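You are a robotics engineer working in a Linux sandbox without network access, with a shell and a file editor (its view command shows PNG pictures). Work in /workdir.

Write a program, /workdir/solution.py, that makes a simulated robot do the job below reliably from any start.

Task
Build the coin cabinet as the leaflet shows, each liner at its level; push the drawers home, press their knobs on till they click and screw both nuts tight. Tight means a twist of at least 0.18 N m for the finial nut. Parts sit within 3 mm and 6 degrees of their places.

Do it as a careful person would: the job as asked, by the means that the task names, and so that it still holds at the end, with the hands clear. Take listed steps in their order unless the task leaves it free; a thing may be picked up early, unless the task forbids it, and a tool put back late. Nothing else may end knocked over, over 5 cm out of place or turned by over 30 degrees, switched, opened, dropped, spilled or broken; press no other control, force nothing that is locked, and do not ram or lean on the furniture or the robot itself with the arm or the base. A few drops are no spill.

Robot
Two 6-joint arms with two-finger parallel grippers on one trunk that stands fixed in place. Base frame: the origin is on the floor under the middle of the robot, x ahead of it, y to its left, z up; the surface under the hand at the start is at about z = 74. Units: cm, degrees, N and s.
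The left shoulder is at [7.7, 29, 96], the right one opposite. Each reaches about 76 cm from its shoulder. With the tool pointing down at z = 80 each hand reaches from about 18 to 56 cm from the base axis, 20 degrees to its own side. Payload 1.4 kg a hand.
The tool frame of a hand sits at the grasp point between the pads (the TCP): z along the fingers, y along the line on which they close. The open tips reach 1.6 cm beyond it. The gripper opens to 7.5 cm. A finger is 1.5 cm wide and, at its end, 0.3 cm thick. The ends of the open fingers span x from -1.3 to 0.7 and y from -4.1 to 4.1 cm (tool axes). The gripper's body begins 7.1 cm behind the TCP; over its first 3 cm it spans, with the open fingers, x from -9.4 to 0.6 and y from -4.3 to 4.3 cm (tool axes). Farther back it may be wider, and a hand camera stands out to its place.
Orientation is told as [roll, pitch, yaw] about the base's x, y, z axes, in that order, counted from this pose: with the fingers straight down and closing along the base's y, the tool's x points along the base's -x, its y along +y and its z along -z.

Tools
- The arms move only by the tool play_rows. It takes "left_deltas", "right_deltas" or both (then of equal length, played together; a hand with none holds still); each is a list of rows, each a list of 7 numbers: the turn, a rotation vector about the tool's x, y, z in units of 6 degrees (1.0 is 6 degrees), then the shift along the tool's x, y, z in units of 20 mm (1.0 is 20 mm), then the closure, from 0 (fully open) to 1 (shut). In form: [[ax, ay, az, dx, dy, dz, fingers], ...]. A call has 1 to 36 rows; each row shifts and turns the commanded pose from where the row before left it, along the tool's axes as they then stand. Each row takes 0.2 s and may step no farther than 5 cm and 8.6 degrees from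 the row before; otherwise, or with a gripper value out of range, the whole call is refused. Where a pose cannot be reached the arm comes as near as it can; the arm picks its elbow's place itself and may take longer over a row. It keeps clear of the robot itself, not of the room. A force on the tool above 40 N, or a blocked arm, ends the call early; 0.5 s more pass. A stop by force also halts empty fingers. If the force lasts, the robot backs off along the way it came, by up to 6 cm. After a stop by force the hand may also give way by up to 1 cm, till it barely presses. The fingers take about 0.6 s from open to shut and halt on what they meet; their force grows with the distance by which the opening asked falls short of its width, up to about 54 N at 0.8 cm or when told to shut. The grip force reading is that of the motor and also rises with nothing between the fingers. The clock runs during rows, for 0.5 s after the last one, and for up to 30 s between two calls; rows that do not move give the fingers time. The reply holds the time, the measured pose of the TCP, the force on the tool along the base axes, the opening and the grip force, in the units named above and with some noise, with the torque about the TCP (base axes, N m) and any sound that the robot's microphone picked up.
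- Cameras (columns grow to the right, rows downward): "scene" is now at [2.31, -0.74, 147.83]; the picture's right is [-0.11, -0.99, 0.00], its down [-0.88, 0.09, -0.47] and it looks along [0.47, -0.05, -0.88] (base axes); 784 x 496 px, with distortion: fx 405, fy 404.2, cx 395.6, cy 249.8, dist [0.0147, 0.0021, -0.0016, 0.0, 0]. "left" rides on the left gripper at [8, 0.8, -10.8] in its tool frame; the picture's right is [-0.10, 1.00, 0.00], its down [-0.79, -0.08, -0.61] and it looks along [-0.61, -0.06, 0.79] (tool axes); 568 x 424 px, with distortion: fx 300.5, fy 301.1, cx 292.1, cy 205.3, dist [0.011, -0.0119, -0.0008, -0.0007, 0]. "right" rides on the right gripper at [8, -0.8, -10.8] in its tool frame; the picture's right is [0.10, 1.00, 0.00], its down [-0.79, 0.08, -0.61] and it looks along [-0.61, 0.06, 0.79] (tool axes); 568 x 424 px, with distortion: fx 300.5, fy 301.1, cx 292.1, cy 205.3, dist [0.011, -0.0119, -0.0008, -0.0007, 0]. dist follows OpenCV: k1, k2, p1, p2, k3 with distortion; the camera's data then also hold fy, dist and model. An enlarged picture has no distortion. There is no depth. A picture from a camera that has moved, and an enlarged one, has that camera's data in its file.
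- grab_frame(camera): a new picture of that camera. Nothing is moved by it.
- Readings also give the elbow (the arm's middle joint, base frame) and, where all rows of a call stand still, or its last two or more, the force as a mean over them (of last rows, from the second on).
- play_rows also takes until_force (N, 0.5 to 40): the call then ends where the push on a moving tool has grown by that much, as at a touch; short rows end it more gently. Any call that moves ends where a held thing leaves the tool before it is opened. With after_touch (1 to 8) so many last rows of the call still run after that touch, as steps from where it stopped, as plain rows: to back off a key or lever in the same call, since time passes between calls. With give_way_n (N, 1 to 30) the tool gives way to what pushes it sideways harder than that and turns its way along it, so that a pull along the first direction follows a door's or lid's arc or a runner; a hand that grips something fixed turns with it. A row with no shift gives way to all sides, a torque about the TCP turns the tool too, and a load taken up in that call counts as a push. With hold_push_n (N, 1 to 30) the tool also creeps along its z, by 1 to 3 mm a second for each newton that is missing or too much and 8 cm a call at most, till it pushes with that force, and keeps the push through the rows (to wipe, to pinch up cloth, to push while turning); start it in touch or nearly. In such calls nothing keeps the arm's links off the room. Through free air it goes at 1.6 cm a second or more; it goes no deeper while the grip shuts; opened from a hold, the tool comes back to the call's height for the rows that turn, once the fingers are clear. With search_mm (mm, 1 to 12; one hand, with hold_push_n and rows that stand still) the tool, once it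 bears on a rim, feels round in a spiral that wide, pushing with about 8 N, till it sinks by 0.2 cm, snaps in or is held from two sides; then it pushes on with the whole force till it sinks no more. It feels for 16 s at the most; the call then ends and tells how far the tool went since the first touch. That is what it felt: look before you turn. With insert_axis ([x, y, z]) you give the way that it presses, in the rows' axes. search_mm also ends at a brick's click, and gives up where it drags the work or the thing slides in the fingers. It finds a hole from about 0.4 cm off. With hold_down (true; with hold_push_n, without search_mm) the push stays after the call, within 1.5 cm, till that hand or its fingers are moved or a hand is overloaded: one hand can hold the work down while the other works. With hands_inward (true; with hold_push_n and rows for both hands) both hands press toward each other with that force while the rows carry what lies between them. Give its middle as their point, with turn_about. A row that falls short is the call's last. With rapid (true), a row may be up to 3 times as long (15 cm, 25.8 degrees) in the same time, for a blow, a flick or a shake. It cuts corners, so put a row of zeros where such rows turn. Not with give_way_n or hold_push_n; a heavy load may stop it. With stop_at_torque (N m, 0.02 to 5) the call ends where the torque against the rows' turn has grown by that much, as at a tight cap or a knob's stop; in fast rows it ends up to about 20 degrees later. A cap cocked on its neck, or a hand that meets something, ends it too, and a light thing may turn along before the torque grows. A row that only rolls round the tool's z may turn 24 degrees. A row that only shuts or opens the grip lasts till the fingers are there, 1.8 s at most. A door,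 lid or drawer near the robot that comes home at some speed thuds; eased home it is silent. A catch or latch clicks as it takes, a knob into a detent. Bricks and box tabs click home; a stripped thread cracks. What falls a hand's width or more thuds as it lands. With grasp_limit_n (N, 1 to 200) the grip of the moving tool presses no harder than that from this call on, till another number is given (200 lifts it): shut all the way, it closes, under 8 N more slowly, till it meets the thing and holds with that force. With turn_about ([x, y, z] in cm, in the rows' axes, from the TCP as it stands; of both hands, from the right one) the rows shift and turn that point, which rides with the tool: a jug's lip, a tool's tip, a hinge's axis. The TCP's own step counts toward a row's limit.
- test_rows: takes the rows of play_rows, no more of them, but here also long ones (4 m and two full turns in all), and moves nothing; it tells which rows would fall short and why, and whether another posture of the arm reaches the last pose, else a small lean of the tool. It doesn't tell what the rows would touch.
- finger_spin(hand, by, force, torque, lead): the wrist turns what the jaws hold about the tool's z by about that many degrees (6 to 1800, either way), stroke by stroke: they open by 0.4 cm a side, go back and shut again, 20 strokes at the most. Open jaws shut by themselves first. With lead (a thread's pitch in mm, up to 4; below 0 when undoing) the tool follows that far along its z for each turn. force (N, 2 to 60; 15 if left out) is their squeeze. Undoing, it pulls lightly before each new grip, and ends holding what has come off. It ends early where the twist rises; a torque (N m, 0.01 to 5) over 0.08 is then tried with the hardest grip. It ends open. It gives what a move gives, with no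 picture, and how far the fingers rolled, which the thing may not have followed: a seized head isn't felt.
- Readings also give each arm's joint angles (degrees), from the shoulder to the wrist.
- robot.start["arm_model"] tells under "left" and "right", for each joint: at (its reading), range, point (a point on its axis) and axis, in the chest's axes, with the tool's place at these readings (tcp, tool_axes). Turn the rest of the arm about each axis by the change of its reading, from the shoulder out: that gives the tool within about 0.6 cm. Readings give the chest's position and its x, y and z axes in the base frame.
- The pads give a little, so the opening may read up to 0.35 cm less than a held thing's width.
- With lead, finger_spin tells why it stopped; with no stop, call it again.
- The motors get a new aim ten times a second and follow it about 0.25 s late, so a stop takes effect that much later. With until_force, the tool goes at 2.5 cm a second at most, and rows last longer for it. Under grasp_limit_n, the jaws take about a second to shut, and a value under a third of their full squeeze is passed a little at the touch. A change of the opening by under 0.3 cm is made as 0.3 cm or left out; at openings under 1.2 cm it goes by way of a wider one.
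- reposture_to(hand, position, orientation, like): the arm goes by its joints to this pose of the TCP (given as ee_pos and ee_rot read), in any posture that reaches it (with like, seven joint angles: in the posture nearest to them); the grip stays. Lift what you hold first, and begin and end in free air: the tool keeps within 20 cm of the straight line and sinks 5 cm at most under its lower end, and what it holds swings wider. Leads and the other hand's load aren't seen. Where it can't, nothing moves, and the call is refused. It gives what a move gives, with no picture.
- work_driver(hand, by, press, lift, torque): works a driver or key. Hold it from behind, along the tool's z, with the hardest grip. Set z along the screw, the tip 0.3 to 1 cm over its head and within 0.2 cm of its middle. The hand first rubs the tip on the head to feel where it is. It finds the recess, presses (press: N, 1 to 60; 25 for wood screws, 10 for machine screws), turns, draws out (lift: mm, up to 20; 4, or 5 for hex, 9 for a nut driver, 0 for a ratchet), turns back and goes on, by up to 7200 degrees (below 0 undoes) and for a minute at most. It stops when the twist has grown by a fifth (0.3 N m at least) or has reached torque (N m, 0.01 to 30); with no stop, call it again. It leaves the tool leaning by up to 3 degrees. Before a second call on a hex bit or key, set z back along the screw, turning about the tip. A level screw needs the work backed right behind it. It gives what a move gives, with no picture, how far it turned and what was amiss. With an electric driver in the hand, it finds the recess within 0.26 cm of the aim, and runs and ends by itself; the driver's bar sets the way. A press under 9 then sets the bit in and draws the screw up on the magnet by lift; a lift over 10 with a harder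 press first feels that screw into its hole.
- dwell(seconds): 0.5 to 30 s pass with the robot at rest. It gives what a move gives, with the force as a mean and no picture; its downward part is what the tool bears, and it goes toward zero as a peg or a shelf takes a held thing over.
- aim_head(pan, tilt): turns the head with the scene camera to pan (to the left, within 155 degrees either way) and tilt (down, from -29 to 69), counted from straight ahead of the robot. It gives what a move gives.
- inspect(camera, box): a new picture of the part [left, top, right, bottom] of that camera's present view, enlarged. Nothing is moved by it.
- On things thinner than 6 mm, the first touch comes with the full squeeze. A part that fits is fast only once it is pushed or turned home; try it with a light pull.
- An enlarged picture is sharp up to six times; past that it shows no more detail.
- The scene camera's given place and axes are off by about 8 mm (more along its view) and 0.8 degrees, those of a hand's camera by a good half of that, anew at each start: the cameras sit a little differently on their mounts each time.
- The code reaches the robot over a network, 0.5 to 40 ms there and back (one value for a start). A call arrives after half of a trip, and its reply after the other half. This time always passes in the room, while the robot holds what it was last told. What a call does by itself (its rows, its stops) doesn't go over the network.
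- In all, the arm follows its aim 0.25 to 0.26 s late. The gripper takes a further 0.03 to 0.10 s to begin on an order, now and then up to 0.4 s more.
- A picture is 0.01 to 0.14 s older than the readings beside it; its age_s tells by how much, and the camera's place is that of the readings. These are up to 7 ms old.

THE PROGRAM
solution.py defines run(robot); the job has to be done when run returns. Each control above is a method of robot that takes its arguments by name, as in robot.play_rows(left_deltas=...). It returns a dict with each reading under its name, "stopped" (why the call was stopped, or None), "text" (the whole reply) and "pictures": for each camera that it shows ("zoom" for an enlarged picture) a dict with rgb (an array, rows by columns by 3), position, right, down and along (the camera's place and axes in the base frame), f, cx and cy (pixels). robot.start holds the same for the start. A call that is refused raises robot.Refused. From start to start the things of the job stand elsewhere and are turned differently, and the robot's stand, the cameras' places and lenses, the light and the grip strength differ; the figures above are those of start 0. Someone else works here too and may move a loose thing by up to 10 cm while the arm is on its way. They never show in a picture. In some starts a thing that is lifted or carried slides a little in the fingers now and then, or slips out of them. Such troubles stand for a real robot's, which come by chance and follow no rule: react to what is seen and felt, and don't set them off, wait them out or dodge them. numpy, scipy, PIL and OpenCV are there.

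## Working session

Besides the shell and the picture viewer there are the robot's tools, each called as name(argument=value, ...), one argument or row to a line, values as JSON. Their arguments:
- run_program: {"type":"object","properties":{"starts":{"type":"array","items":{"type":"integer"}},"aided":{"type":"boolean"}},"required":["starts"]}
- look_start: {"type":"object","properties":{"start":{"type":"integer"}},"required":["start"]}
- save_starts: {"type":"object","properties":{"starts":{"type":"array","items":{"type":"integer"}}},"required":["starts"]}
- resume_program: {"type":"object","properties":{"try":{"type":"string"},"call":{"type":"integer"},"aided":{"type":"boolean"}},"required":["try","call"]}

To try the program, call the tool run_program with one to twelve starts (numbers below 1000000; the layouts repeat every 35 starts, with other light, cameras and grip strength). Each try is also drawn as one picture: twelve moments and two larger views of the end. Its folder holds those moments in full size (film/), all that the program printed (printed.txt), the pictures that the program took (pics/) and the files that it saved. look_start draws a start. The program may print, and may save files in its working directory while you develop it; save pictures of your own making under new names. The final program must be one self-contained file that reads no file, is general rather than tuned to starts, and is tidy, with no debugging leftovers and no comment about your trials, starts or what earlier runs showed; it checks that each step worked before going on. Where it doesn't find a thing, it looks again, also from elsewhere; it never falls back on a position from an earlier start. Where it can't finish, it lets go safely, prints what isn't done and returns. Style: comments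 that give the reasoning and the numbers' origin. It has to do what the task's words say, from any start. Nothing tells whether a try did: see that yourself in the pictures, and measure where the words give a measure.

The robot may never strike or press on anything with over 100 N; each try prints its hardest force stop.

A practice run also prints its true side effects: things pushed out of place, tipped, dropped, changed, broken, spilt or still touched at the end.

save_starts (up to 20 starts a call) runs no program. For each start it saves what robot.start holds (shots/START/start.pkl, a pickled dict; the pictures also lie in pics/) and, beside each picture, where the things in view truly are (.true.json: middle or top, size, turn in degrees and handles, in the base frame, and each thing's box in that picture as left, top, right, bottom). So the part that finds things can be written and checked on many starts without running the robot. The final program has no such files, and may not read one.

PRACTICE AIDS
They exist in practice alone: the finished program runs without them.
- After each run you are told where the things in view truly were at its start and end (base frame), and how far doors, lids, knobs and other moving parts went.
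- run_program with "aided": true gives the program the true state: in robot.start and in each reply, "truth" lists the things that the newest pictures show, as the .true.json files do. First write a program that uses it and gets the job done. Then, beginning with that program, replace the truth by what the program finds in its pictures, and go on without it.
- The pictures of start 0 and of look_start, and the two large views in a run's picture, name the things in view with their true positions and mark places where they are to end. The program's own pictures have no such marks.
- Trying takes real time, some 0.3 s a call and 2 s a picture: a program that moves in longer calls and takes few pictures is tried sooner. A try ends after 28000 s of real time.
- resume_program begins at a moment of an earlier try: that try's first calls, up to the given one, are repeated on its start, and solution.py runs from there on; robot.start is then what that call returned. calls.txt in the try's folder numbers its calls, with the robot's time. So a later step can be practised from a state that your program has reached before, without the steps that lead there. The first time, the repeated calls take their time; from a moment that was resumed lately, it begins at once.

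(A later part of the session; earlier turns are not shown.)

```bash
cd /workdir && cat src/i_grips.py src/k_job.py src/y_run.py
```

```text
# ---------------------------------------------------------------------------
# Ways to hold each part, and the choice of arm, grip and, if need be, a place to change grip
# ---------------------------------------------------------------------------
SPARE = 0.4         # the least gap between an opened finger and the part


class Grip:
    """The tool's pose in a part's frame, the width between the fingers, and how much it is disliked.

    back is how far the hand draws back along its fingers to be well clear of the part.
    """

    def __init__(self, T, width, cost, back=2.8):
        self.T, self.width, self.cost, self.back = T, width, cost, back


def drawn_back(T, distance):
    """One tool pose or many, drawn back along the fingers."""
    return shifted(T, -np.asarray(distance)[..., None] * T[..., :3, 2])


def pinches(tips, across, tilts, width, cost=0.0, down=-EZ):
    """Grips that close along across and reach down to one of the tips, leaning by the tilts."""
    grips = []
    for tip, tilt, y in itertools.product(tips, tilts, (across, -across)):
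        z = rot(across, tilt) @ down
        # A leaning finger reaches the tip with its lower corner, 0.72 cm from its middle.
        end = tip + 0.72 * np.clip(tilt / 30, -1, 1) * np.cross(across, z)
        grips.append(Grip(pose(end - FINGERTIP * z, np.c_[np.cross(y, z), y, z]), width, cost + 0.3 * (tilt / 60) ** 2))
    return grips


def grip_table():
    leans = range(-75, 76, 15)
    # A side is held above its upper rail, the drawer's front above the liner.
    side = pinches([(x, 0, 9.5) for x in (-3.5, -1, 2)], EY, leans, 1.32)
    liner = pinches([(0, 0, 0.85)], EX, leans[1:-1], 0.42)
    table = {
        # Held by one rod, the plinth stays level only if the fingers close in the plane of both.
        'plinth': pinches([(0, y, 11) for y in both(ROD_Y)], EY, (-60, -45, -30, -15, 0, 15, 30, 45, 60), 0.5),
        'left side': side, 'right side': side,
        'back': pinches([(0, y, 9.4) for y in (-3, 0, 3)], EX, leans, 0.5),
        'drawer': [g for y in (-3.7, -2, 0, 2, 3.7) for g in pinches([(0.395, y, 1.15)], EX, leans[1:-1], 0.79, 0.03 * abs(y))]
        + pinches([(9.33, 0, 0.6)], EX, leans[2:-2], 0.48, 0.8)
        + pinches([(x, y, 0.6) for x in (4, 7) for y in both(5.475)], EY, leans[2:-2], 0.51, 0.8),
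        'top': pinches([(-0.83, 0, 1.45)], EX, leans[1:-1], 3.86) + pinches([(-0.83, 0, 1.45)], EY, leans[1:-1], 5.92, 0.1),
        'board': pinches([(0, y, 2.3) for y in (-2.5, 0, 2.5)], EX, leans[1:-1], 0.6),
        'nut': pinches([(0, 0, 0.35)], EY, (-60, -45, -30, 0, 30, 45, 60), 2.6),
        'knob': pinches([(-0.62, 0, 1.2)], EY, (-62, -55, -48, -40, -25, 0, 25, 40, 48, 55, 62), 1.8, down=-EX),
        **dict.fromkeys(WELL_RADII, liner)}
    backs = np.arange(2.8, 7, 0.5)
    for kind, grips in table.items():
        def room(grip, opening, distances):
            balls = hand_balls(opening)
            T = np.array([drawn_back(grip.T, d) for d in distances])
            return clearance(placed(balls, T), balls[:, 3], [Body(kind, SHAPES[kind])])

        # Drop the grips for which the hand would run into the part itself, or takes long to get clear of it.
        table[kind] = []
        for grip in grips:
            clear = room(grip, 0, backs) > 0.7
            if clear.any() and (kind in ('nut', 'knob') or room(grip, grip.width + 2 * SPARE, (0, 1, 2)).min() > 0.1):
                grip.back = backs[clear.argmax()]
                table[kind].append(grip)
    return table


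def twins(kind):
    """The turns about its own z after which a part of this kind looks the same."""
    count = 24 if kind in ('nut', 'knob') else 2 if kind == 'back' or kind in WELL_RADII else 1
    return [flat_pose(0, 0, 0, 360 * i / count) for i in range(count)]


class Stop:
    """A pose in which a part is taken or left, the way out of it (cm, base axes), and its cost."""

    def __init__(self, T, out, cost=0.0, twin=None, skew=None, short=0):
        self.T, self.out, self.cost = T, np.asarray(out, float), cost
        self.twin, self.skew, self.short = twin, skew, short


def tool_poses(stops, grips):
    """The hand's pose for each stop and grip, as (stops, grips, 4, 4)."""
    T = np.array([s.T for s in stops])[:, None] @ np.array([g.T for g in grips])
    for i, stop in enumerate(stops):
        if stop.skew is not None:
            T[i, :, :3, :3] = stop.skew @ T[i, :, :3, :3]
    return T


def ease(arm, stops, grips, bodies=None, most=300):
    """How well the arm can serve each stop with each grip: 0 at best, -inf if not at all.

    Without bodies only the joints are judged. With them, the most promising pairs are also checked
    for room: on the way in with the part, and on the way out with opened fingers.
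    """
    T = tool_poses(stops, grips)
    out = np.array([s.out for s in stops])[:, None]
    back = np.array([g.back for g in grips])
    keys = [drawn_back(T, back * k) for k in (0, 0.5, 1)] + [shifted(T, out * k) for k in (0.3, 0.65, 1)]
    q, slack = arm.backward(np.stack(keys, 2))
    slack = np.where(np.abs(np.diff(q[:, :, [2, 1, 0, 3, 4, 5]], axis=2)).max((2, 3)) < 45, slack.min(2), -1)
    score = np.where(slack > 1.5, -3 * np.exp(-slack / 5), -np.inf) - np.array([s.cost for s in stops])[:, None]
    if bodies is None:
        return score
    # Each grip's best stops come first.
    order = np.argsort((np.argsort(np.argsort(-score, 0), 0) - 0.1 * score).ravel())[:most]
    pairs = np.array(np.unravel_index(order[np.isfinite(score.ravel()[order])], score.shape)).T
    checked = np.full(score.shape, -np.inf)
    widths = np.array([g.width for g in grips])
    for width in set(widths[pairs[:, 1]]):
        i, j = pairs[widths[pairs[:, 1]] == width].T
        room = arm.room(q[i, j].reshape(-1, 6), bodies, width + 2 * SPARE, wary=False).reshape(-1, 6).min(1)
        checked[i, j] = np.where(room > 0.05, score[i, j] - 2 * np.exp(-room / 0.25), -np.inf)
    return checked


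def pick_stops(part, lift, skewed):
    """The ways to take the part where it is. A thin upright panel may be taken askew, to gain reach:
    under a light grip it rights itself between the fingers as it leaves its holder."""
    stops = [Stop(part.world @ S, lift * EZ, twin=S) for S in twins(part.kind)]
    if skewed:
        T = part.world
        along = T[:3, 0] if 'side' in part.kind else T[:3, 1]
        skews = [(rot(axis, angle), abs(angle)) for axis in (along, EZ, unit(along + EZ), unit(along - EZ))
                 for angle in (-18, -14, -10, -5, 5, 10, 14, 18)]
        stops += [Stop(s.T, s.out, 0.4 + angle / 8, s.twin, R) for s in stops for R, angle in skews]
    return stops


class Move:
    """One carry: the arm, the grip, and the stops at its two ends."""

    def __init__(self, arm, grip, start, end, score):
        self.arm, self.grip, self.start, self.end, self.score = arm, grip, start, end, score


def best_move(arms, grips, starts, ends, bodies, later, spots):
    """The best carry from one of the starts to one of the ends, or the first of two by way of a spot.

    bodies are in the way at the start, later at the ends; spots() lists free places on the table.
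    """
    dislike = np.array([g.cost for g in grips])
    take = {arm: ease(arm, starts, grips, bodies) - dislike for arm in arms}
    leave = {arm: ease(arm, ends, grips, later) for arm in arms}
    moves = []
    for arm in arms:
        total = take[arm].max(0) + leave[arm].max(0)
        j = total.argmax()
        moves.append(Move(arm, grips[j], starts[take[arm][:, j].argmax()], ends[leave[arm][:, j].argmax()], total[j]))
    # A change of grip costs about as much as a joint right at its limit.
    detour = 3.0
    if max(m.score for m in moves) < -detour - 1 and (places := spots()):
        def totals(stops, obstacles):
            """Per stop the score of the best pair of carries, and the arm and grip of the first."""
            first, second = np.full((2, len(stops), len(arms), len(grips)), -np.inf)
            for k, arm in enumerate(arms):
                before, after = take[arm].max(0), leave[arm].max(0) - dislike
                used = np.flatnonzero(np.isfinite(np.maximum(before, after)))
                if len(used):
                    there = ease(arm, stops, [grips[j] for j in used], obstacles, 500)
                    first[:, k, used], second[:, k, used] = before[used] + there, after[used] + there
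            first, second = first.reshape(len(stops), -1), second.reshape(len(stops), -1)
            return first.max(1) + second.max(1) - detour, first.argmax(1)

        rough = totals(places, None)[0]
        ranked = [places[i] for i in np.argsort(-rough) if np.isfinite(rough[i])]
        for batch in (ranked[:24], ranked[24:120:4], ranked[120::12][:24]):
            if batch:
                total, first = totals(batch, bodies)
                i = total.argmax()
                k, j = divmod(first[i], len(grips))
                moves.append(Move(arms[k], grips[j], starts[take[arms[k]][:, j].argmax()], batch[i], total[i]))
                if total[i] > -detour - 4:
                    break
    move = max(moves, key=lambda m: m.score)
    return move if np.isfinite(move.score) else None
# ---------------------------------------------------------------------------
# The job, in the leaflet's order
# ---------------------------------------------------------------------------
SITE_X = 43.0       # here both hands reach over the cabinet, and also in front of its lowest drawer
LOOSE_FIT = spread((0.08, 0.08, 0.03), (0.4, 0.4, 0.7))     # the play of a part in its seat


class Job(Hands):
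    def prepare(self):
        for arm in self.arms:
            self.park(arm)
        self.robot.aim_head(pan=0, tilt=58)
        self.survey(self.overview())
        log('missing', [p.name for p in self.parts if not p.found], self.order)  #DBG
        for arm, tray in zip(self.arms, self.trays.values()):
            self.get_bearings(arm, tray)
            self.park(arm)

    def in_cabinet(self, T):
        return lambda: self.plinth.world @ T

    def site(self):
        """The cabinet's place: midway between the trays, facing the robot and clear of the leaflet."""
        left, right = (tray.T for tray in self.trays.values())
        T = nudged(left, gap(right, left) / 2)
        x = min(SITE_X, self.fixtures['leaflet'].T[0, 3] - 12.5)
        return flat_pose(*at(T, (x - T[0, 3], 0, 0))[:2], TABLE_Z, yaw_of(T))

    def set_plinth(self):
        site = self.site()
        seat = Seat(lambda: site, air=1.7)
        for _ in range(4):
            seen = self.orient_plinth()
            distance, angle = apart(self.plinth.T, site)
            log('plinth', seen, distance, angle)  #DBG
            if seen and distance < 1.5 and angle < 6:
                return
            arm, stop = self.fetch(self.plinth, seat)
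            self.put(arm, seat, stop, None)
            self.park(arm)
        raise Trouble('the plinth does not face the front')

    def fit_part(self, part, seat, host):
        arm, stop = self.fetch(part, seat)
        self.put(arm, seat, stop, host)

    def fit_side(self, side, y):
        seat = Seat(self.in_cabinet(pose((0, y, SIDE_FOOT))), {self.plinth: NUDGED},
                    (ROD_TIP - SIDE_FOOT, PLINTH_HEIGHT - SIDE_FOOT))
        self.fit_part(side, seat, self.plinth)

    def between_sides(self, x, z):
        """The pose at the height z of the cabinet, midway between the sides as they truly stand."""
        def where():
            left, right = (at(side.T, (x, 0, z - SIDE_FOOT)) for side in self.sides)
            return self.plinth.world @ flat_pose(*(left + right)[:2] / 2, z, math.degrees(math.atan2(right[0] - left[0], 2 * ROD_Y)))
        return where

    def carcass(self):
        return {self.plinth: NUDGED, **dict.fromkeys(self.sides, LOOSE_FIT)}

    def fit_back(self):
        mouth = self.between_sides(4.81, TOP_FOOT)
        drop = TOP_FOOT - PLINTH_HEIGHT
        self.fit_part(self.back, Seat(lambda: mouth() @ pose((0, 0, -drop)), self.carcass(), (drop, drop - 0.53)), self.plinth)

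    def steps(self):
        return [('survey', self.prepare), ('plinth', self.set_plinth),
                ('left side', lambda: self.fit_side(self.sides[0], ROD_Y)),
                ('right side', lambda: self.fit_side(self.sides[1], -ROD_Y)),
                ('back', self.fit_back)]
def run(robot):
    job, resume = dev_job(robot)
    for name, step in job.steps():
        if resume and name != resume:
            continue
        resume = None
        checkpoint(job, name)
        if name == STOP:
            return
        try:
            step()
        except Exception:
            log(traceback.format_exc())
            print('failed at', name, traceback.format_exc()[-200:])
            return
    checkpoint(job, 'end')
```

```bash
cd /workdir && cat src/j_hands.py
```

```text
# ---------------------------------------------------------------------------
# Handling: taking a part, carrying it, feeding it into its seat and letting go
# ---------------------------------------------------------------------------
PARK = np.array([10.0, -30, 95, 80, 0, 0])     # the hand is high, close in and out of the head's view
PANELS = {'left side': 1.2, 'right side': 1.2, 'back': 3.0, 'board': 1.8}    # cm that clear their holders
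NUDGED = spread((0.15, 0.15, 0.01), (0.05, 0.05, 0.7))      # the doubt in a thing that may have been touched
# The pads fix a held part's place across the fingers; it may slide and swivel between them.
IN_HAND, SLID = spread((0.25, 0.08, 0.25), (0.7, 2.5, 0.7)), spread((0.9, 0.1, 0.9), (1, 10, 1))


class Seat:
    """Where a part goes, and how.

    where() gives its pose from what was last seen of the hosts, a dict of their doubts. It comes in
    against out, a direction in that pose's frame, and meets something that has to fit at each
    of the gates (cm from home). It is let go at one of the shorts (cm from home).
    """

    def __init__(self, where, hosts=None, gates=(), out=EZ, shorts=(0,), air=1.0):
        self.where, self.hosts, self.gates, self.out, self.shorts = where, hosts or {}, gates, out, shorts
        self.hover = max(gates, default=0.3) + air

    def pose(self, depth, twin):
        return self.where() @ pose(depth * self.out) @ twin

    def depth(self, part):
        return at(inv(self.where()), part.world[:3, 3]) @ self.out

    def stops(self, kind):
        out = self.where()[:3, :3] @ self.out
        return [Stop(self.pose(short, S), out * (self.hover - short), 0.15 * short, S, short=short)
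                for S in twins(kind) for short in self.shorts]


class Hands(Bench):
    def __init__(self, robot):
        super().__init__(robot)
        self.grips = grip_table()

    def travel(self, arm, goal, must=True):
        """Go to the posture through free air. Returns whether there was a way."""
        cargo = upright = None
        if arm.held:
            cargo = np.vstack([skin(p, arm.tool.T) for p in self.parts if arm.tool in p.lineage()])
            upright = arm.held.T[:3, 2] if arm.held.kind in ('drawer', 'plinth') else None
        way = arm.route(goal, self.obstacles(arm.tool), arm.opening, cargo, upright)
        if way is None and must:
            raise Trouble(f'the {arm.name} arm has no free way')
        if way is None:
            return False
        # The plinth would swing round the rod by which it hangs if it were carried briskly.
        arm.follow(way[1:], 4 if arm.held is self.plinth else 12 if arm.held else 18)
        log('travel', arm.name, len(way) - 1, 'legs to', arm.tool.T[:3, 3], goal.round(), 'lag', arm.aim - arm.q)  #DBG
        return True

    def park(self, arm):
        goal = PARK * (arm.side, 1, 1, 1, 1, 1)
        if np.abs(arm.q - goal).max() > 4:
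            self.travel(arm, goal)

    def get_bearings(self, arm, tray):
        """The readings are some degrees off; views of the tray from well above it show by how much."""
        for yaw, lean in ((0, 0), (-50 * arm.side, 20)):
            R = rot(EZ, yaw) @ rot(EY, 180 + 10 - lean)
            self.travel(arm, arm.reach(pose((min(tray.T[0, 3] - 6, 38), np.clip(tray.T[1, 3], -34, 34), 97), R)))
            if not self.look([arm], {}):
                raise Trouble(f'the {arm.name} hand does not recognise its tray')
        log('errors', arm.errors[:6] * (1, 1, 1, 57, 57, 57), arm.errors[6:])  #DBG

    def best_opening(self, arm, part, T, grip):
        """The opening that leaves the fingers most room as they come to the pose T or leave it."""
        q, width = arm.reach([drawn_back(T, d) for d in spaced(0, grip.back, 1)]), grip.width
        bodies = self.obstacles(part) if isinstance(part.shape, Turned) else self.obstacles()
        spares = np.minimum([SPARE, 0.55, 0.7, 0.9], (FULL_OPENING - width) / 2)
        room = [min(arm.room(q, bodies, width + 2 * s, wary=False).min(), s) + 0.1 * s for s in spares]
        return width + 2 * spares[np.argmax(room)]

    def see_loose(self, arm, part):
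        """Measure a part that lies before the hand."""
        around = at(part.world, corners(part.shape.bounds[0] - 1, part.shape.bounds[1] + 1))
        close = around if isinstance(part.shape, Turned) else None
        return self.look([arm], {part: spread((0.3, 0.3, 0.05), (0.5, 0.5, 2.5))}, around, close)

    def take(self, part, move):
        arm, grip, stop = move.arm, move.grip, move.start
        part.T = part.T @ stop.twin
        log('TAKE', part.name, arm.name, 'score %.1f' % move.score, 'tcp', grip.T[:3, 3], 'z', grip.T[:3, 2], 'x', grip.T[:3, 0], 'skew', stop.skew is not None, 'to', move.end.T[:3, 3], round(yaw_of(move.end.T)))  #DBG

        def hold(back=0):
            return drawn_back(tool_poses([Stop(part.world, stop.out, skew=stop.skew)], [grip])[0, 0], back)

        self.park(arm.other)
        opening = self.best_opening(arm, part, hold(), grip)
        arm.open_to(opening)
        self.travel(arm, arm.reach(hold(grip.back)))
        for _ in range(3):
            if not self.see_loose(arm, part):
                raise Trouble(f'the {part.name} is not where it was')
            far = arm.miss(hold(grip.back), TIPS) > 0.8
            arm.settle(hold(grip.back), within=0.2, tries=2)
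            if not far:
                break
        arm.slide(hold(0.4))
        arm.settle(hold(), within=0.1, tries=4)
        log(' at grip, miss', gap(arm.tool.T, hold()) * (1, 1, 1, 57, 57, 57), 'opening %.2f' % opening)  #DBG
        arm.open_to(0, grasp_limit_n=10 if stop.skew is not None else 200)
        log(' closed', arm.opening, gap(arm.tool.T, hold()) * (1, 1, 1, 57, 57, 57))  #DBG
        if not -0.4 < arm.opening - grip.width < (0.25 if stop.skew is None else 1.0):
            arm.open_to(opening)
            arm.slide(hold(grip.back))
            raise Trouble(f'the fingers missed the {part.name}')
        part.attach(arm.tool)
        arm.held, arm.grip = part, grip
        # The pads have squared the part up; only its place along them and its swivel stay as they were.
        off = part.T @ grip.T
        swivel = rot(EY, math.degrees(rotvec(off)[1])) if part is not self.plinth else off[:3, :3]
        part.T = pose(off[:3, 3] * (1, 0, 1), swivel) @ inv(grip.T)
        arm.slide(shifted(arm.tool.T, stop.out + 0.3 * EZ), 4)
        if stop.skew is not None:
            arm.open_to(0, grasp_limit_n=200)
        self.check_grip(arm)

    def check_grip(self, arm):
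        if arm.opening < arm.grip.width - 0.4:
            part, arm.held = arm.held, None
            part.attach(None)
            part.found = False
            raise Trouble(f'the {part.name} has slipped out')

    def spots(self, part):
        """Free, level places between and on the trays where the part can wait for another grip."""
        frame = nudged(self.trays['left tray'].T, gap(self.trays['right tray'].T, self.trays['left tray'].T) / 2)
        stops, lo, hi = [], *part.shape.bounds
        period = 180 if len(twins(part.kind)) == 2 else 360
        for x, y in itertools.product(np.arange(-16, 17, 4), np.arange(-36, 37, 4)):
            point = at(frame, (x, y, 0))
            level = self.level_at(point)
            for yaw in range(0, 360 if part.kind != 'nut' else 181, 30):
                T = lying(*point[:2], level, yaw) if part.kind == 'knob' else \
                    flat_pose(*point[:2], level, yaw) @ pose(-(lo + hi) / 2 * (1, 1, 0))
                outline = at(T, corners(lo - 0.7, hi + 0.7))
                if all(self.level_at(c) == level for c in outline[::2]) and at(inv(frame), outline)[:, 0].min() > -20.5:
                    stops.append(Stop(T, 1.5 * EZ, 0.01 * abs(y), np.eye(4)))
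        balls = skin(part, part.world)
        others = [b for b in self.obstacles(part) if b not in (self.fixtures['table'], *self.trays.values())]
        room = clearance(placed(balls, np.array([s.T for s in stops])), balls[:, 3], others + self.holders)
        return [s for s, r in zip(stops, room) if r > 1.0]

    def best_stop(self, arm, stops):
        """The stop that the arm serves best with the grip that it has, or None."""
        score = ease(arm, stops, [Grip(inv(arm.held.T), arm.grip.width, 0, arm.grip.back)], self.obstacles(arm.tool))[:, 0]
        return stops[score.argmax()] if np.isfinite(score.max()) else None

    def fetch(self, part, seat):
        """Get the part into a hand that can take it to the seat. Returns that arm and its stop there."""
        for _ in range(3):
            arm, spot = next((a for a in self.arms if a.held is part), None), None
            ends = seat.stops(part.kind)
            if arm is None:
                starts = pick_stops(part, PANELS.get(part.kind, 2.0), part.kind in PANELS)
                bodies = self.obstacles(part)
                move = best_move(self.arms, self.grips[part.kind], starts, ends, bodies, bodies, lambda: self.spots(part))
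                if move is None:
                    raise Trouble(f'no hand can bring the {part.name} to its place')
                self.take(part, move)
                arm, spot = move.arm, None if move.end in ends else move.end
            if spot is None:
                end = self.best_stop(arm, seat.stops(part.kind))
                if end is not None:
                    return arm, end
                spot = self.best_stop(arm, self.spots(part))
                if spot is None:
                    raise Trouble(f'there is no place to change the grip on the {part.name}')
            self.put(arm, Seat(lambda: spot.T), spot, None)
        raise Trouble(f'no grip on the {part.name} suits its place')

    def watch(self, arm, point, subjects, postures):
        """Bring the free hand's camera to where it sees the point from another side than the head does.

        The subjects should show round the point, and the other arm needs room at each of its postures.
        """
        turns = [rot(EZ, azimuth) @ rot(EY, 90 + dip) @ rot(EZ, roll)
                 for azimuth in range(-120, 121, 15) for dip in (10, 30, 50, 70) for roll in range(0, 360, 45)]
        # These places in the tool's frame show in the free half of the picture, well beyond the fingertips.
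        T = np.array([pose(point, R) @ pose(-np.array(p)) for R in turns for p in ((0, 0, 7), (-2, 0, 11), (-4, 0, 16))])
        q, slack = arm.backward(T)
        eyes = at_many(T, arm.camera.T[:3, 3])
        sine = np.linalg.norm(np.cross(unit(point - eyes), unit(point - self.head.T[:3, 3])), axis=1)
        score = sine - 0.02 * np.linalg.norm(point - eyes, axis=1) - 0.0005 * np.abs(q - arm.q).sum(1)
        order = [k for k in np.argsort(-score) if slack[k] > 8 and sine[k] > 0.5][:400]
        worker, here = arm.other, arm.other.q
        for worker.q in postures + [here]:
            worker.tool.T = worker.forward(worker.q)[1]
            order = [k for k, room in zip(order, arm.room(q[order], self.obstacles(), FULL_OPENING)) if room > 1.25] if order else []
        centres, radii = worker.balls()
        marks = [at(s.world, s.shape.outline(at(inv(s.world), point + EZ))[0]) for s in subjects]
        marks = [m[np.argsort(np.linalg.norm(m - point, axis=1))[:300:6]] for m in marks]

        def shown(eye, points):
            rays = unit(points - eye)
            along = np.clip((centres - eye) @ rays.T, 0, np.linalg.norm(points - eye, axis=1))
            cut = (np.linalg.norm(eye + along[..., None] * rays - centres[:, None], axis=2) < radii[:, None]).any(0)
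            return np.mean(~cut & ~hidden(points, eye, self.things()))

        order = sorted(order[:90], key=lambda k: -score[k] - 0.4 * sum(math.log(shown(eyes[k], m) + 0.02) for m in marks))
        arm.open_to(FULL_OPENING)
        for k in order[:3]:
            log(' watch', arm.name, 'from', eyes[k] - point, 'sine %.2f' % sine[k], [round(shown(eyes[k], m), 2) for m in marks])  #DBG
            if self.travel(arm, q[k], must=False):
                return True
        return False

    def nose(self, part, seat, twin):
        """The corners of the end that goes in first, in the part's frame."""
        return part.shape.corners[np.argsort(part.shape.corners @ (twin[:3, :3].T @ seat.out))[:4]]

    def see_held(self, arms, seat, twin):
        """Measure the held part against its hosts."""
        self.check_grip(arms[0])
        part = arms[0].held
        nose = self.nose(part, seat, twin)
        around = at(part.world, corners(nose.min(0) - 2, nose.max(0) + 2))
        usual, wide = (spread(0.5, 3), spread(1, 7)) if part is self.plinth else (IN_HAND, SLID)
        if not (self.look(arms, {**seat.hosts, part: usual}, around, around if isinstance(part.shape, Turned) else None)
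                or self.measure(arms, {**{host: 9 * doubt for host, doubt in seat.hosts.items()}, part: wide})):
            raise Trouble(f'the {part.name} or its place is not seen')

    def line_up(self, arms, seat, twin, within):
        """Hold the part just clear of its seat and square to it, by sight."""
        arm, part = arms[0], arms[0].held
        for _ in range(4):
            self.see_held(arms, seat, twin)
            goal, points = seat.pose(seat.hover, twin) @ inv(part.T), at(part.T, self.nose(part, seat, twin))
            miss = arm.miss(goal, points)
            log('  line up: miss %.2f' % miss, gap(part.world, seat.pose(seat.hover, twin)) * (1, 1, 1, 57, 57, 57))  #DBG
            arm.settle(goal, points, within, 3)
            if miss < 3 * within:
                break

    def astray(self, arm, seat, twin):
        """How far the held part's nose lies beside its way in, at the worst corner."""
        part = arm.held
        return arm.miss(seat.pose(seat.depth(part), twin) @ inv(part.T), at(part.T, self.nose(part, seat, twin)))

    def step(self, arm, seat, twin, stride, steer):
        """Move the held part in by the stride and take out the share steer of its sideways error."""
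        part = arm.held
        now = seat.depth(part)
        here, *ahead = arm.reach([seat.pose(d, twin) @ inv(part.T) for d in spaced(now, now - stride, 1)])
        arm.play(arm.paced(arm.aim + ahead - here + steer * (here - arm.q), 4))
        log('   step %.2f -> %.2f astray %.2f' % (stride, seat.depth(part), self.astray(arm, seat, twin)), gap(inv(seat.where()) @ part.world, inv(seat.where()) @ seat.pose(seat.depth(part), twin)) * (1, 1, 1, 57, 57, 57), 'lag', (arm.aim - arm.q).round(1), 'F', arm.force)  #DBG
        self.check_grip(arm)
        return now - seat.depth(part)

    def feed(self, arm, seat, twin, depth, stride, steer, patience):
        """Move the held part in to the depth. Returns False if something stops it.

        patience is by how many cm the part may fall behind its steps; 0.1 cm is 2 to 3 N downward.
        """
        owed = 0.0
        while (left := seat.depth(arm.held) - depth) > 0.04:
            asked = min(stride, left + 0.02)
            owed = max(0, owed + asked - self.step(arm, seat, twin, asked, steer))
            if owed > patience:
                return False
        return True

    def wiggle(self, arm, seat, twin, radius):
        """Rub the part round in a spiral on what stops it. Returns whether it sank in."""
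        part = arm.held
        now = seat.depth(part)
        nose = at(part.world, self.nose(part, seat, twin).mean(0))
        push = arm.lead(-2.5 * seat.where()[:3, :3] @ seat.out, nose)
        poses = []
        for share in np.linspace(0, 1, 34):
            angle, r = 6 * np.pi * share, radius * (0.4 + 0.6 * share)
            shift = now * seat.out + r * (math.cos(angle) * np.cross(seat.out, EY) + math.sin(angle) * EY)
            poses.append(seat.where() @ pose(shift, rot(seat.out, 2.5 * r * math.sin(1.6 * angle))) @ twin @ inv(part.T))
        # While the joints keep moving, their friction cancels out: the spiral needs no lead but the push.
        arm.play(arm.reach(poses + [seat.pose(now, twin) @ inv(part.T)] * 2) + push)
        log('   wiggle %.2f: %.2f' % (radius, seat.depth(part)), gap(inv(seat.where()) @ part.world, inv(seat.where()) @ seat.pose(seat.depth(part), twin)) * (1, 1, 1, 57, 57, 57), 'lag', (arm.aim - arm.q).round(1), 'F', arm.force)  #DBG

    def pass_gate(self, arm, seat, twin, gate, steer):
        """Ease the part through a place where it has to fit. Returns whether it went through."""
        beyond = max(gate - 0.6, 0.2)
        for radius in (0.6, 0.9, 1.2, None):
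            if self.feed(arm, seat, twin, beyond, 0.17, steer, 0.3 if radius == 0.6 else 0.45):
                return True
            if radius:
                self.wiggle(arm, seat, twin, radius)
        return False

    def feed_in(self, arm, seat, stop):
        """Take the part from its hover through the gates and home. Returns whether it got there."""
        part, twin = arm.held, stop.twin
        first = max(seat.gates, default=0)
        # The joints take up their play on the way down; the last errors go just above the first gate.
        self.feed(arm, seat, twin, first + 0.3, 0.25, 0.7, 1.2)
        for _ in range(5 * bool(seat.gates)):
            if self.astray(arm, seat, twin) > 0.08 and seat.depth(part) > first + 0.05:
                self.step(arm, seat, twin, 0.02, 0.7)
        for gate in seat.gates:
            if gate < first and not self.feed(arm, seat, twin, gate + 0.25, 0.8, 0.2, 0.7):
                return False
            if not self.pass_gate(arm, seat, twin, gate, 0.3 if gate == first else 0):
                return False
        self.feed(arm, seat, twin, stop.short + 0.3, 0.8, 0, 0.7)
        # A part that goes all the way is fed on until it bears on its seat.
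        self.feed(arm, seat, twin, stop.short or -0.6, 0.17, 0, 0.25)
        return seat.depth(part) < stop.short + 0.3

    def let_go(self, arm, host):
        part = arm.held
        arm.relax()
        part.attach(host)
        arm.held = None
        arm.open_to(self.best_opening(arm, part, arm.tool.T, arm.grip))
        arm.slide(drawn_back(arm.tool.T, arm.grip.back + 0.3))

    def put(self, arm, seat, stop, host):
        """Carry the held part to its seat, feed it in and let go."""
        part, twin, arms = arm.held, stop.twin, [arm]
        log('PUT', part.name, arm.name, seat.where()[:3, 3], stop.short)  #DBG
        self.travel(arm, arm.reach(seat.pose(seat.hover + 0.3, twin) @ inv(part.T)))
        if seat.gates:
            way = [seat.pose(d, twin) @ inv(part.T) for d in spaced(seat.hover, stop.short, 5)]
            mouth = at(seat.pose(seat.gates[0], twin), self.nose(part, seat, twin).mean(0))
            if self.watch(arm.other, mouth, [part, *seat.hosts], list(arm.reach(way + [drawn_back(way[-1], arm.grip.back)]))):
                arms.append(arm.other)
        for _ in range(3):
            self.line_up(arms, seat, twin, 0.12 if seat.gates else 0.3)
            if self.feed_in(arm, seat, stop):
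                break
            arm.relax()
            arm.slide(shifted(arm.tool.T, seat.where()[:3, :3] @ seat.out * (seat.hover + 0.3 - seat.depth(part))), 4)
        else:
            raise Trouble(f'the {part.name} does not go in')
        self.let_go(arm, host)
        if part is self.plinth:
            part.T = flat_pose(*part.T[:2, 3], TABLE_Z, yaw_of(part.T))
        doubt = NUDGED * 4 if part is self.plinth else spread(0.15, 1)
        if not self.look(arms, {**seat.hosts, part: doubt}, at(part.world, part.shape.corners)):
            raise Trouble(f'the {part.name} is not seen in its place')
        log(' placed', part.name, gap(inv(seat.where()) @ part.world, inv(seat.where()) @ seat.pose(stop.short, twin)) * (1, 1, 1, 57, 57, 57))  #DBG
```

```bash
cd /workdir && cat src/d_kin.py src/f_plan.py dev/prelude.py dev/mk.sh dev/ck.py dev/sh.py dev/d.sh
```

```text
# ---------------------------------------------------------------------------
# The arm's geometry, reduced from robot.start["arm_model"]. Joint vectors here are
# (azimuth, shoulder, elbow, wrist pitch, wrist yaw, roll) in degrees, the last two
# counted from a straight wrist with the camera under it. All functions take many at once.
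# ---------------------------------------------------------------------------
SHOULDER_OUT, UPPER_ARM, FOREARM, FOREARM_BEND, WRIST_LINK = 2.0, 26.4, 25.22, 13.76, 7.4
TCP_FROM_WRIST = np.array([4.4, 0.0, 16.64])
JOINT_LOW = np.array([-100, -88, 2, -88, -88, -118.0])
JOINT_HIGH = np.array([100, 118, 175, 88, 88, 118.0])


def skeleton(q, base):
    """Shoulder, elbow, forearm's end, wrist centre and wrist motor as (..., 5, 3), and the tool's pose."""
    azimuth, shoulder, elbow, pitch, yaw, roll = np.moveaxis(np.radians(q), -1, 0)[..., None]
    out = np.cos(azimuth) * EX + np.sin(azimuth) * EY
    across = np.cos(azimuth) * EY - np.sin(azimuth) * EX

    def leaning(angle):
        return np.sin(angle) * out + np.cos(angle) * EZ

    link, under = leaning(shoulder + elbow + pitch), leaning(shoulder + elbow + pitch + np.pi / 2)
    steps = [base + SHOULDER_OUT * out, UPPER_ARM * leaning(shoulder),
             FOREARM * leaning(shoulder + elbow - math.radians(FOREARM_BEND)), WRIST_LINK * link, -4.5 * under]
    joints = np.cumsum(np.stack(steps, -2), -2)
    z = np.cos(yaw) * link + np.sin(yaw) * across
    side = np.cos(yaw) * across - np.sin(yaw) * link
    T = np.zeros(np.shape(q)[:-1] + (4, 4))
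    T[..., :3, 0] = np.cos(roll) * under + np.sin(roll) * side
    T[..., :3, 1] = np.cos(roll) * side - np.sin(roll) * under
    T[..., :3, 2] = z
    T[..., :3, 3] = joints[..., 3, :] + T[..., :3, :3] @ TCP_FROM_WRIST
    T[..., 3, 3] = 1
    return joints, T


def posture(T, base, offsets=0):
    """Joint readings for tool poses, and how many degrees they keep from the limits (< 0: beyond)."""
    x, z = T[..., :3, 0], T[..., :3, 2]
    wrist = T[..., :3, 3] - T[..., :3, :3] @ TCP_FROM_WRIST - base
    azimuth = np.arctan2(wrist[..., 1], wrist[..., 0])
    c, s = np.cos(azimuth), np.sin(azimuth)
    yaw = np.arcsin(np.clip(c * z[..., 1] - s * z[..., 0], -1, 1))
    lean = np.arctan2(c * z[..., 0] + s * z[..., 1], z[..., 2]) % (2 * np.pi)
    x_out, x_across = c * x[..., 0] + s * x[..., 1], c * x[..., 1] - s * x[..., 0]
    x_link = np.sin(lean) * x_out + np.cos(lean) * x[..., 2]
    roll = np.arctan2(np.cos(yaw) * x_across - np.sin(yaw) * x_link, np.cos(lean) * x_out - np.sin(lean) * x[..., 2])
    r = np.hypot(wrist[..., 0], wrist[..., 1]) - SHOULDER_OUT - WRIST_LINK * np.sin(lean)
    h = wrist[..., 2] - WRIST_LINK * np.cos(lean)
    cos_bend = (r * r + h * h - UPPER_ARM ** 2 - FOREARM ** 2) / (2 * UPPER_ARM * FOREARM)
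    bend = np.arccos(np.clip(cos_bend, -1, 1))
    shoulder = np.arctan2(r, h) - np.arctan2(FOREARM * np.sin(bend), UPPER_ARM + FOREARM * np.cos(bend))
    elbow = bend + math.radians(FOREARM_BEND)
    q = np.degrees(np.stack([azimuth, shoulder, elbow, lean - shoulder - elbow, yaw, roll], -1)) - offsets
    slack = np.minimum(q - JOINT_LOW, JOINT_HIGH - q).min(-1)
    # Near full stretch a centimetre of reach counts like 5 degrees of a joint.
    return q, np.minimum(slack, 5 * (UPPER_ARM + FOREARM - np.hypot(r, h)))


def line(A, B, step=1.0, angle=5.0):
    """Poses from A (left out) straight to B, no farther apart than step (cm) and angle."""
    distance, turned = apart(A, B)
    n = max(1, math.ceil(distance / step), math.ceil(turned / angle))
    d = gap(B, A)
    return [nudged(A, d * i / n) for i in range(1, n + 1)]
# ---------------------------------------------------------------------------
# Keeping clear: the arm is a cloud of balls (x, y, z, radius), the room a set of boxes.
# The hand's sizes come from the data sheet and from its outline in the head's camera.
# ---------------------------------------------------------------------------
FULL_OPENING, FINGERTIP = 7.5, 1.6
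# A finger is a wedge with a flat inner face. Per z of the tool: x from, x to, thickness.
FINGER = np.array([(-6.5, -9.4, 1.0, 2.7), (-5, -9.2, 0.9, 2.4), (-4, -6.2, 0.85, 2.0), (-3, -4.6, 0.8, 1.5),
                   (-1.5, -3.2, 0.72, 0.9), (0, -2.1, 0.68, 0.55), (FINGERTIP, -0.8, 0.65, 0.3)])
TRAVEL_MARGIN = 1.3     # cm; the soft arm trails its path by up to a centimetre
JOINT_REACH = np.array([0.75, 0.75, 0.65, 0.4, 0.3, 0.2])    # cm that a degree of each joint moves the hand


def finger_balls():
    balls = []
    for z in 1.45 - np.cumsum(np.r_[0, np.linspace(0.3, 0.8, 14)]):
        lo, hi, thickness = (np.interp(z, FINGER[:, 0], FINGER[:, k]) for k in (1, 2, 3))
        r = thickness / 2
        balls += [(x, r, z, r) for x in spaced(lo + r, hi - r, max(0.5, 1.5 * r))]
        if r > 0.4:
            balls += [(x, thickness - 0.2, z, 0.2) for x in (lo + 0.2, hi - 0.2)]
    return np.array(balls)


def palm_balls():
    rail = [(x, y, -7.5, 1.25) for x in spaced(-8.5, 0.2, 1.5) for y in spaced(-3.6, 3.6, 1.5)]
    motor = [(-4.4, 0, z, 3.1) for z in (-10.5, -12.5, -14.5)] + [(-8.2, y, -9.6, 1.7) for y in both(0.7)]
    camera = [(x, 0, -12.3, 1.9) for x in (0, 2.2, 4.4, 6.6)] + [(9.0, y, -12.1, 2.1) for y in both(0.8)]
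    return np.array(rail + motor + camera)


FINGER_BALLS, PALM_BALLS = finger_balls(), palm_balls()
# The links' balls as weights on the skeleton's points, and their radii with a margin.
LINK_WEIGHTS = np.vstack([np.linspace(a, b, n + 1)[1:] for a, b, n in zip(np.eye(5), np.eye(5)[1:], (6, 7, 2, 1))])
LINK_RADII = np.repeat([5.0, 4.8, 4.2, 4.0], (6, 7, 2, 1))


def hand_balls(opening):
    finger = FINGER_BALLS + (0, opening / 2, 0, 0)
    return np.vstack([finger, finger * (1, -1, 1, 1), PALM_BALLS])


def skin(body, frame):
    """Points on the faces of the body's boxes, as balls in the given frame."""
    points = []
    for lo, hi in zip(body.shape.lo, body.shape.hi):
        grid = np.stack(np.meshgrid(*[spaced(a, b, 1.2) for a, b in zip(lo, hi)]), -1).reshape(-1, 3)
        points.append(grid[((grid == lo) | (grid == hi)).any(1)])
    points = at(inv(frame) @ body.world, np.vstack(points))
    return np.c_[points, np.zeros(len(points))]


def placed(balls, T):
    """The balls' centres at each of the poses, as (poses, balls, 3)."""
    return balls[:, :3] @ np.swapaxes(T[:, :3, :3], 1, 2) + T[:, None, :3, 3]


def clearance(centres, radii, bodies, cap=TRAVEL_MARGIN):
    """For each set of centres, the least gap between its balls and the bodies, up to cap."""
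    points, radius = centres.reshape(-1, 3), np.tile(radii, len(centres))
    low, high = np.ascontiguousarray(points.T) - radius - cap, np.ascontiguousarray(points.T) + radius + cap
    lowest, highest = low.min(1), high.max(1)
    gaps = np.full(len(points), cap)
    for body in bodies:
        T = body.world
        box = at(T, body.shape.corners)
        lo, hi = box.min(0), box.max(0)
        if np.all(lowest < hi) and np.all(highest > lo):
            near = np.flatnonzero(np.all(low < hi[:, None], 0) & np.all(high > lo[:, None], 0))
            if len(near):
                distance = box_distance(at(inv(T), points[near]), body.shape.lo, body.shape.hi).min(1)
                gaps[near] = np.minimum(gaps[near], distance - radius[near])
    return gaps.reshape(centres.shape[:2]).min(1)


class Limb:
    """An arm's geometry, with what the cameras have shown about the errors of its readings.

    The errors are a twist of the arm's base (cm, radians), a fixed offset of each joint and a
    second offset of each that changes as the arm moves (degrees). Postures are readings.
    """
    DRIFT = np.array([0.08, 0.12, 0.12, 0.35, 0.35, 0.35])

    def __init__(self, side):
        self.side, self.base = side, np.array([6.0, 30.0 * side, 96.0])
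        self.errors = np.zeros(18)
        self.doubt = block_diag(spread((1.2, 1.2, 0.6), 0.8), np.diag(np.r_[[0.5] * 3, [2.5] * 3, self.DRIFT] ** 2))
        self.q, self.opening, self.other = np.zeros(6), FULL_OPENING, None

    def mounting(self, errors):
        return nudged(pose(self.base), errors[:6]) @ pose(-self.base)

    def forward(self, q, errors=None):
        """The skeleton's points and the tool's pose as they truly are at the readings q."""
        errors = self.errors if errors is None else errors
        joints, T = skeleton(q + errors[6:12] + errors[12:], self.base)
        return at(self.mounting(errors), joints), self.mounting(errors) @ T

    def backward(self, T):
        return posture(inv(self.mounting(self.errors)) @ T, self.base, self.errors[6:12] + self.errors[12:])

    def balls(self):
        """The whole arm where it is now, without the small balls of the fingers' upper corners."""
        joints, T = self.forward(self.q)
        hand = hand_balls(self.opening)
        hand = hand[hand[:, 3] != 0.2]
        return np.vstack([at(T, hand[:, :3]), LINK_WEIGHTS @ joints]), np.r_[hand[:, 3], LINK_RADII]

    def room(self, q, bodies, opening, cargo=None, wary=True):
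        """The clearance at each posture from the bodies and, if wary, from the other arm."""
        joints, T = self.forward(q)
        hand = hand_balls(opening) if cargo is None else np.vstack([hand_balls(opening), cargo])
        centres, radii = np.hstack([placed(hand, T), LINK_WEIGHTS @ joints]), np.r_[hand[:, 3], LINK_RADII]
        room = clearance(centres, radii, bodies)
        if wary:
            theirs, sizes = self.other.balls()
            reach = radii + sizes.max() + TRAVEL_MARGIN
            i, j = np.nonzero(np.all((centres > theirs.min(0) - reach[:, None]) & (centres < theirs.max(0) + reach[:, None]), 2))
            if len(i):
                np.minimum.at(room, i, (cdist(centres[i, j], theirs) - sizes).min(1) - radii[j] - 0.7)
        return room

    def route(self, goal, bodies, opening, cargo=None, upright=None):
        """Postures that lead from here to the goal through free air, or None.

        upright is a direction in the tool's frame that has to stay within 25 degrees of straight up.
        """
        ends = np.array([self.q, goal])
        end_places, end_room = self.forward(ends)[1][:, :3, 3], self.room(ends, bodies, opening, cargo)

        def free(q):
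            T = self.forward(q)[1]
            # The full margin is asked for only away from the two ends, which may be tight.
            need = np.minimum((end_room + 0.25 * cdist(T[:, :3, 3], end_places)).min(1), TRAVEL_MARGIN) - 0.05
            level = upright is None or (T[:, 2, :3] @ upright > math.cos(math.radians(25)))
            return (self.room(q, bodies, opening, cargo) >= need) & level

        def passable(a, b):
            q = spaced(a * JOINT_REACH, b * JOINT_REACH, 0.8) / JOINT_REACH
            return free(q[2::5] if len(q) > 2 else q).all() and free(q).all()

        rng, nodes, tried = np.random.default_rng(0), ends, {(0, 1): passable(*ends)}
        if tried[0, 1]:
            return ends
        for scatter in (0, 8, 15, 25, 35):
            q = ends[0] + np.linspace(0, 1, 7 if scatter == 0 else 30)[:, None] * (ends[1] - ends[0])
            q = np.clip(q + scatter * rng.normal(size=q.shape), JOINT_LOW + 3, JOINT_HIGH - 3)
            T = self.forward(q)[1]
            if upright is not None:
                T = np.array([pose(A[:3, 3], shortest_turn(A[:3, :3] @ upright, EZ) @ A[:3, :3]) for A in T])
            q, slack = self.backward(np.vstack([shifted(T, rise * EZ) for rise in (0, 2, 4, 7, 11, 16)]))
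            q = q[slack > 2]
            nodes = np.vstack([nodes, q[free(q)]]) if len(q) else nodes
            cost = cdist(nodes * JOINT_REACH, nodes * JOINT_REACH) + 2
            for _ in range(60):
                for (i, j), good in tried.items():
                    cost[i, j] = cost[j, i] = cost[i, j] if good else np.inf
                before = dijkstra(cost, indices=1, return_predecessors=True)[1]
                if before[0] < 0:
                    break
                way = [0]
                while way[-1] != 1:
                    way.append(before[way[-1]])
                for leg in zip(way, way[1:]):
                    if leg not in tried:
                        tried[leg] = passable(*nodes[list(leg)])
                    if not tried[leg]:
                        break
                else:
                    return nodes[way]
        return None
import os, traceback, glob, copy
np.set_printoptions(precision=2, suppress=True, linewidth=200)
_log = open('dbg.txt', 'w'); _t0 = time.time(); _snaps = [0]
def log(*a):
    _log.write(' '.join(map(str, a)) + '\n'); _log.flush()
def _draw(view, bodies, blockers):
    im = view.rgb[..., ::-1].copy(); im[view.usable == 0] = im[view.usable == 0] // 4 * 3 + np.uint8([40, 0, 0])
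    for b in bodies:
        t = Trace(view, b, blockers, 4)
        if not t.count: continue
        way, w = t.match(1.0)
        for p, a, c in zip(t.pixels, way, w):
            cv2.circle(im, tuple(int(v) for v in np.rint(p * 16)), 12, (0, 255, 0) if abs(a) < 1.2 and c > 0.15 else (255, 0, 255), -1, cv2.LINE_AA, 4)
    return im
def snap(views, seen, things):
    _snaps[0] += 1
    if SNAPS:
        os.makedirs('s', exist_ok=True)
        ims = [_draw(v, seen, things) for v in views]; h = max(i.shape[0] for i in ims)
        cv2.imwrite('s/%03d.jpg' % _snaps[0], np.hstack([np.pad(i, ((0, h - i.shape[0]), (0, 0), (0, 0))) for i in ims]), [1, 88])
    return '#%d c%d' % (_snaps[0], _R.calls)
class Counted:
    def __init__(s, robot): s.r = robot; s.calls = 0; s.start = robot.start; s.Refused = robot.Refused; s.last = None
    def __getattr__(s, name):
        f = getattr(s.r, name)
        def call(**k):
            out = f(**k); s.calls += 1
            if name not in ('grab_frame', 'inspect'):
                s.last = out
                extra = {n: v for n, v in out.items() if n not in s.start and not n.endswith('mean force') and n not in ('truth',) and 'joints allow' not in n}
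                if out['stopped'] or extra: log('      REPLY', name, out['stopped'], extra)
            return out
        return call
class _P(pickle.Pickler):
    def persistent_id(s, o):
        if isinstance(o, Counted): return 'robot'
        for k, v in SHAPES.items():
            if o is v: return 'shape ' + k
        if isinstance(o, Body) or isinstance(o, Shape) or isinstance(o, Limb) or isinstance(o, View) or isinstance(o, Bench): pass
    def reducer_override(s, o):
        if isinstance(o, type) and globals().get(o.__name__) is o and o.__module__ == __name__: return _cls, (o.__name__,)
        if isinstance(o, View): return _view, (cv2.imencode('.jpg', o.rgb, [1, 97])[1], cv2.imencode('.png', o.usable)[1]), {k: v for k, v in o.__dict__.items() if k not in ('rgb', 'tone', 'usable')}
        return NotImplemented
import types
_m = types.ModuleType('_devmod'); sys.modules['_devmod'] = _m
def _cls(name): return globals()[name]
_cls.__module__ = '_devmod'; _m._cls = _cls
def _view(rgb, usable):
    v = View.__new__(View); v.rgb = cv2.imdecode(rgb, 1); v.usable = cv2.imdecode(usable, 0)
    v.tone = np.log(cv2.GaussianBlur(v.rgb.astype(np.float32), (0, 0), 0.7) + 25.0); return v
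_view.__module__ = '_devmod'; _m._view = _view
def dump(job, *args):
    if SNAPS:
        os.makedirs('s', exist_ok=True); keep = job.grips; job.grips = None
        _P(open('s/%03d.pkl' % (_snaps[0] + 1), 'wb')).dump((job, args)); job.grips = keep
class _U(pickle.Unpickler):
    def persistent_load(s, k): return _R if k == 'robot' else SHAPES[k[6:]]
def checkpoint(job, name):
    keep = job.grips, getattr(job, 'views', None); job.grips = job.views = None
    _P(open('ck_%s.pkl' % name.replace(' ', '_'), 'wb')).dump((job, _R.calls))
    job.grips, job.views = keep
    log('=== CHECKPOINT', name, 'call', _R.calls, 'real %.0f' % (time.time() - _t0), 't', _R.last and _R.last['t'])
def dev_job(robot):
    global _R
    _R = Counted(robot)
    if not RESUME: return Job(_R), None
    job, _R.calls = _U(open(RESUME, 'rb')).load(); job.grips = grip_table()
    return job, os.path.basename(RESUME)[3:-4].replace('_', ' ')
#!/bin/bash
# usage: [RESUME=runs/x/ck_y.pkl] [STOP=step] [SNAPS=0] mk.sh : development build
cd /workdir
{ cat src/0_head.py; echo "RESUME='${RESUME:+/workdir/$RESUME}'; STOP='$STOP'; SNAPS=${SNAPS:-1}"; cat dev/prelude.py; for f in src/[a-z]*.py; do echo; echo; cat $f; done; [ -n "$EXTRA" ] && cat $EXTRA; } > solution.py
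python3 -c "import ast;ast.parse(open('solution.py').read())"
# offline: load a checkpoint.  usage: exec(open('dev/ck.py').read()); J=load('runs/..../ck_x.pkl')
import glob,os,sys
exec(open('/workdir/src/0_head.py').read())
RESUME='';STOP='';SNAPS=0
os.makedirs('/tmp/ck',exist_ok=True); os.chdir('/tmp/ck')
exec(open('/workdir/dev/prelude.py').read()); os.chdir('/workdir')
for f in sorted(glob.glob('/workdir/src/[a-z]*.py')): exec(compile(open(f).read(),f,'exec'))
def log(*a): print(*a)
class _R: calls=0
def load(p):
    job,_=_U(open(p,'rb')).load(); job.grips=grip_table(); return job
def look(p):
    job,(arms,views,focus)=_U(open(p,'rb')).load(); return job,arms,views,focus
def show(views,bodies,things,sc=1,name='a'):
    ims=[_draw(v,bodies,things) for v in views]; h=max(i.shape[0] for i in ims)
    cv2.imwrite(f'/workdir/v/{name}.jpg',cv2.resize(np.hstack([np.pad(i,((0,h-i.shape[0]),(0,0),(0,0))) for i in ims]),None,fx=sc,fy=sc,interpolation=cv2.INTER_AREA),[1,92])
D=np.array((1,1,1,57.3,57.3,57.3))
#!/usr/bin/env python3
# usage: sh.py [-s scale] [-r run] n1 n2 ... : stack look snapshots into v/a.jpg
import sys,glob,cv2,numpy as np
a=sys.argv[1:]; sc=0.7; d=sorted(glob.glob('/workdir/runs/*'))[-1]
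while a[0][0]=='-':
    if a[0]=='-s': sc=float(a[1])
    else: d=glob.glob('/workdir/runs/'+a[1])[0]
    a=a[2:]
I=[cv2.imread(f'{d}/s/{int(n):03d}.jpg') for n in a]; rows=[[]]
for i in I:
    if rows[-1] and sum(x.shape[1] for x in rows[-1])+i.shape[1]>1950: rows.append([])
    rows[-1].append(i)
rows=[np.hstack([np.pad(i,((0,max(x.shape[0] for x in r)-i.shape[0]),(0,0),(0,0))) for i in r]) for r in rows]
w=max(r.shape[1] for r in rows)
cv2.imwrite('/workdir/v/a.jpg',cv2.resize(np.vstack([np.pad(r,((0,0),(0,w-r.shape[1]),(0,0))) for r in rows]),None,fx=sc,fy=sc,interpolation=cv2.INTER_AREA),[1,92])
#!/bin/bash
# show the debug log of the newest run (or of run $R) without the survey's lines
d=${R:-$(ls -d /workdir/runs/* | sort | tail -1)}; grep -v "spot \|brass \|^  File\|^    [a-z~^]" $d/dbg.txt | cut -c1-${W:-200}
```

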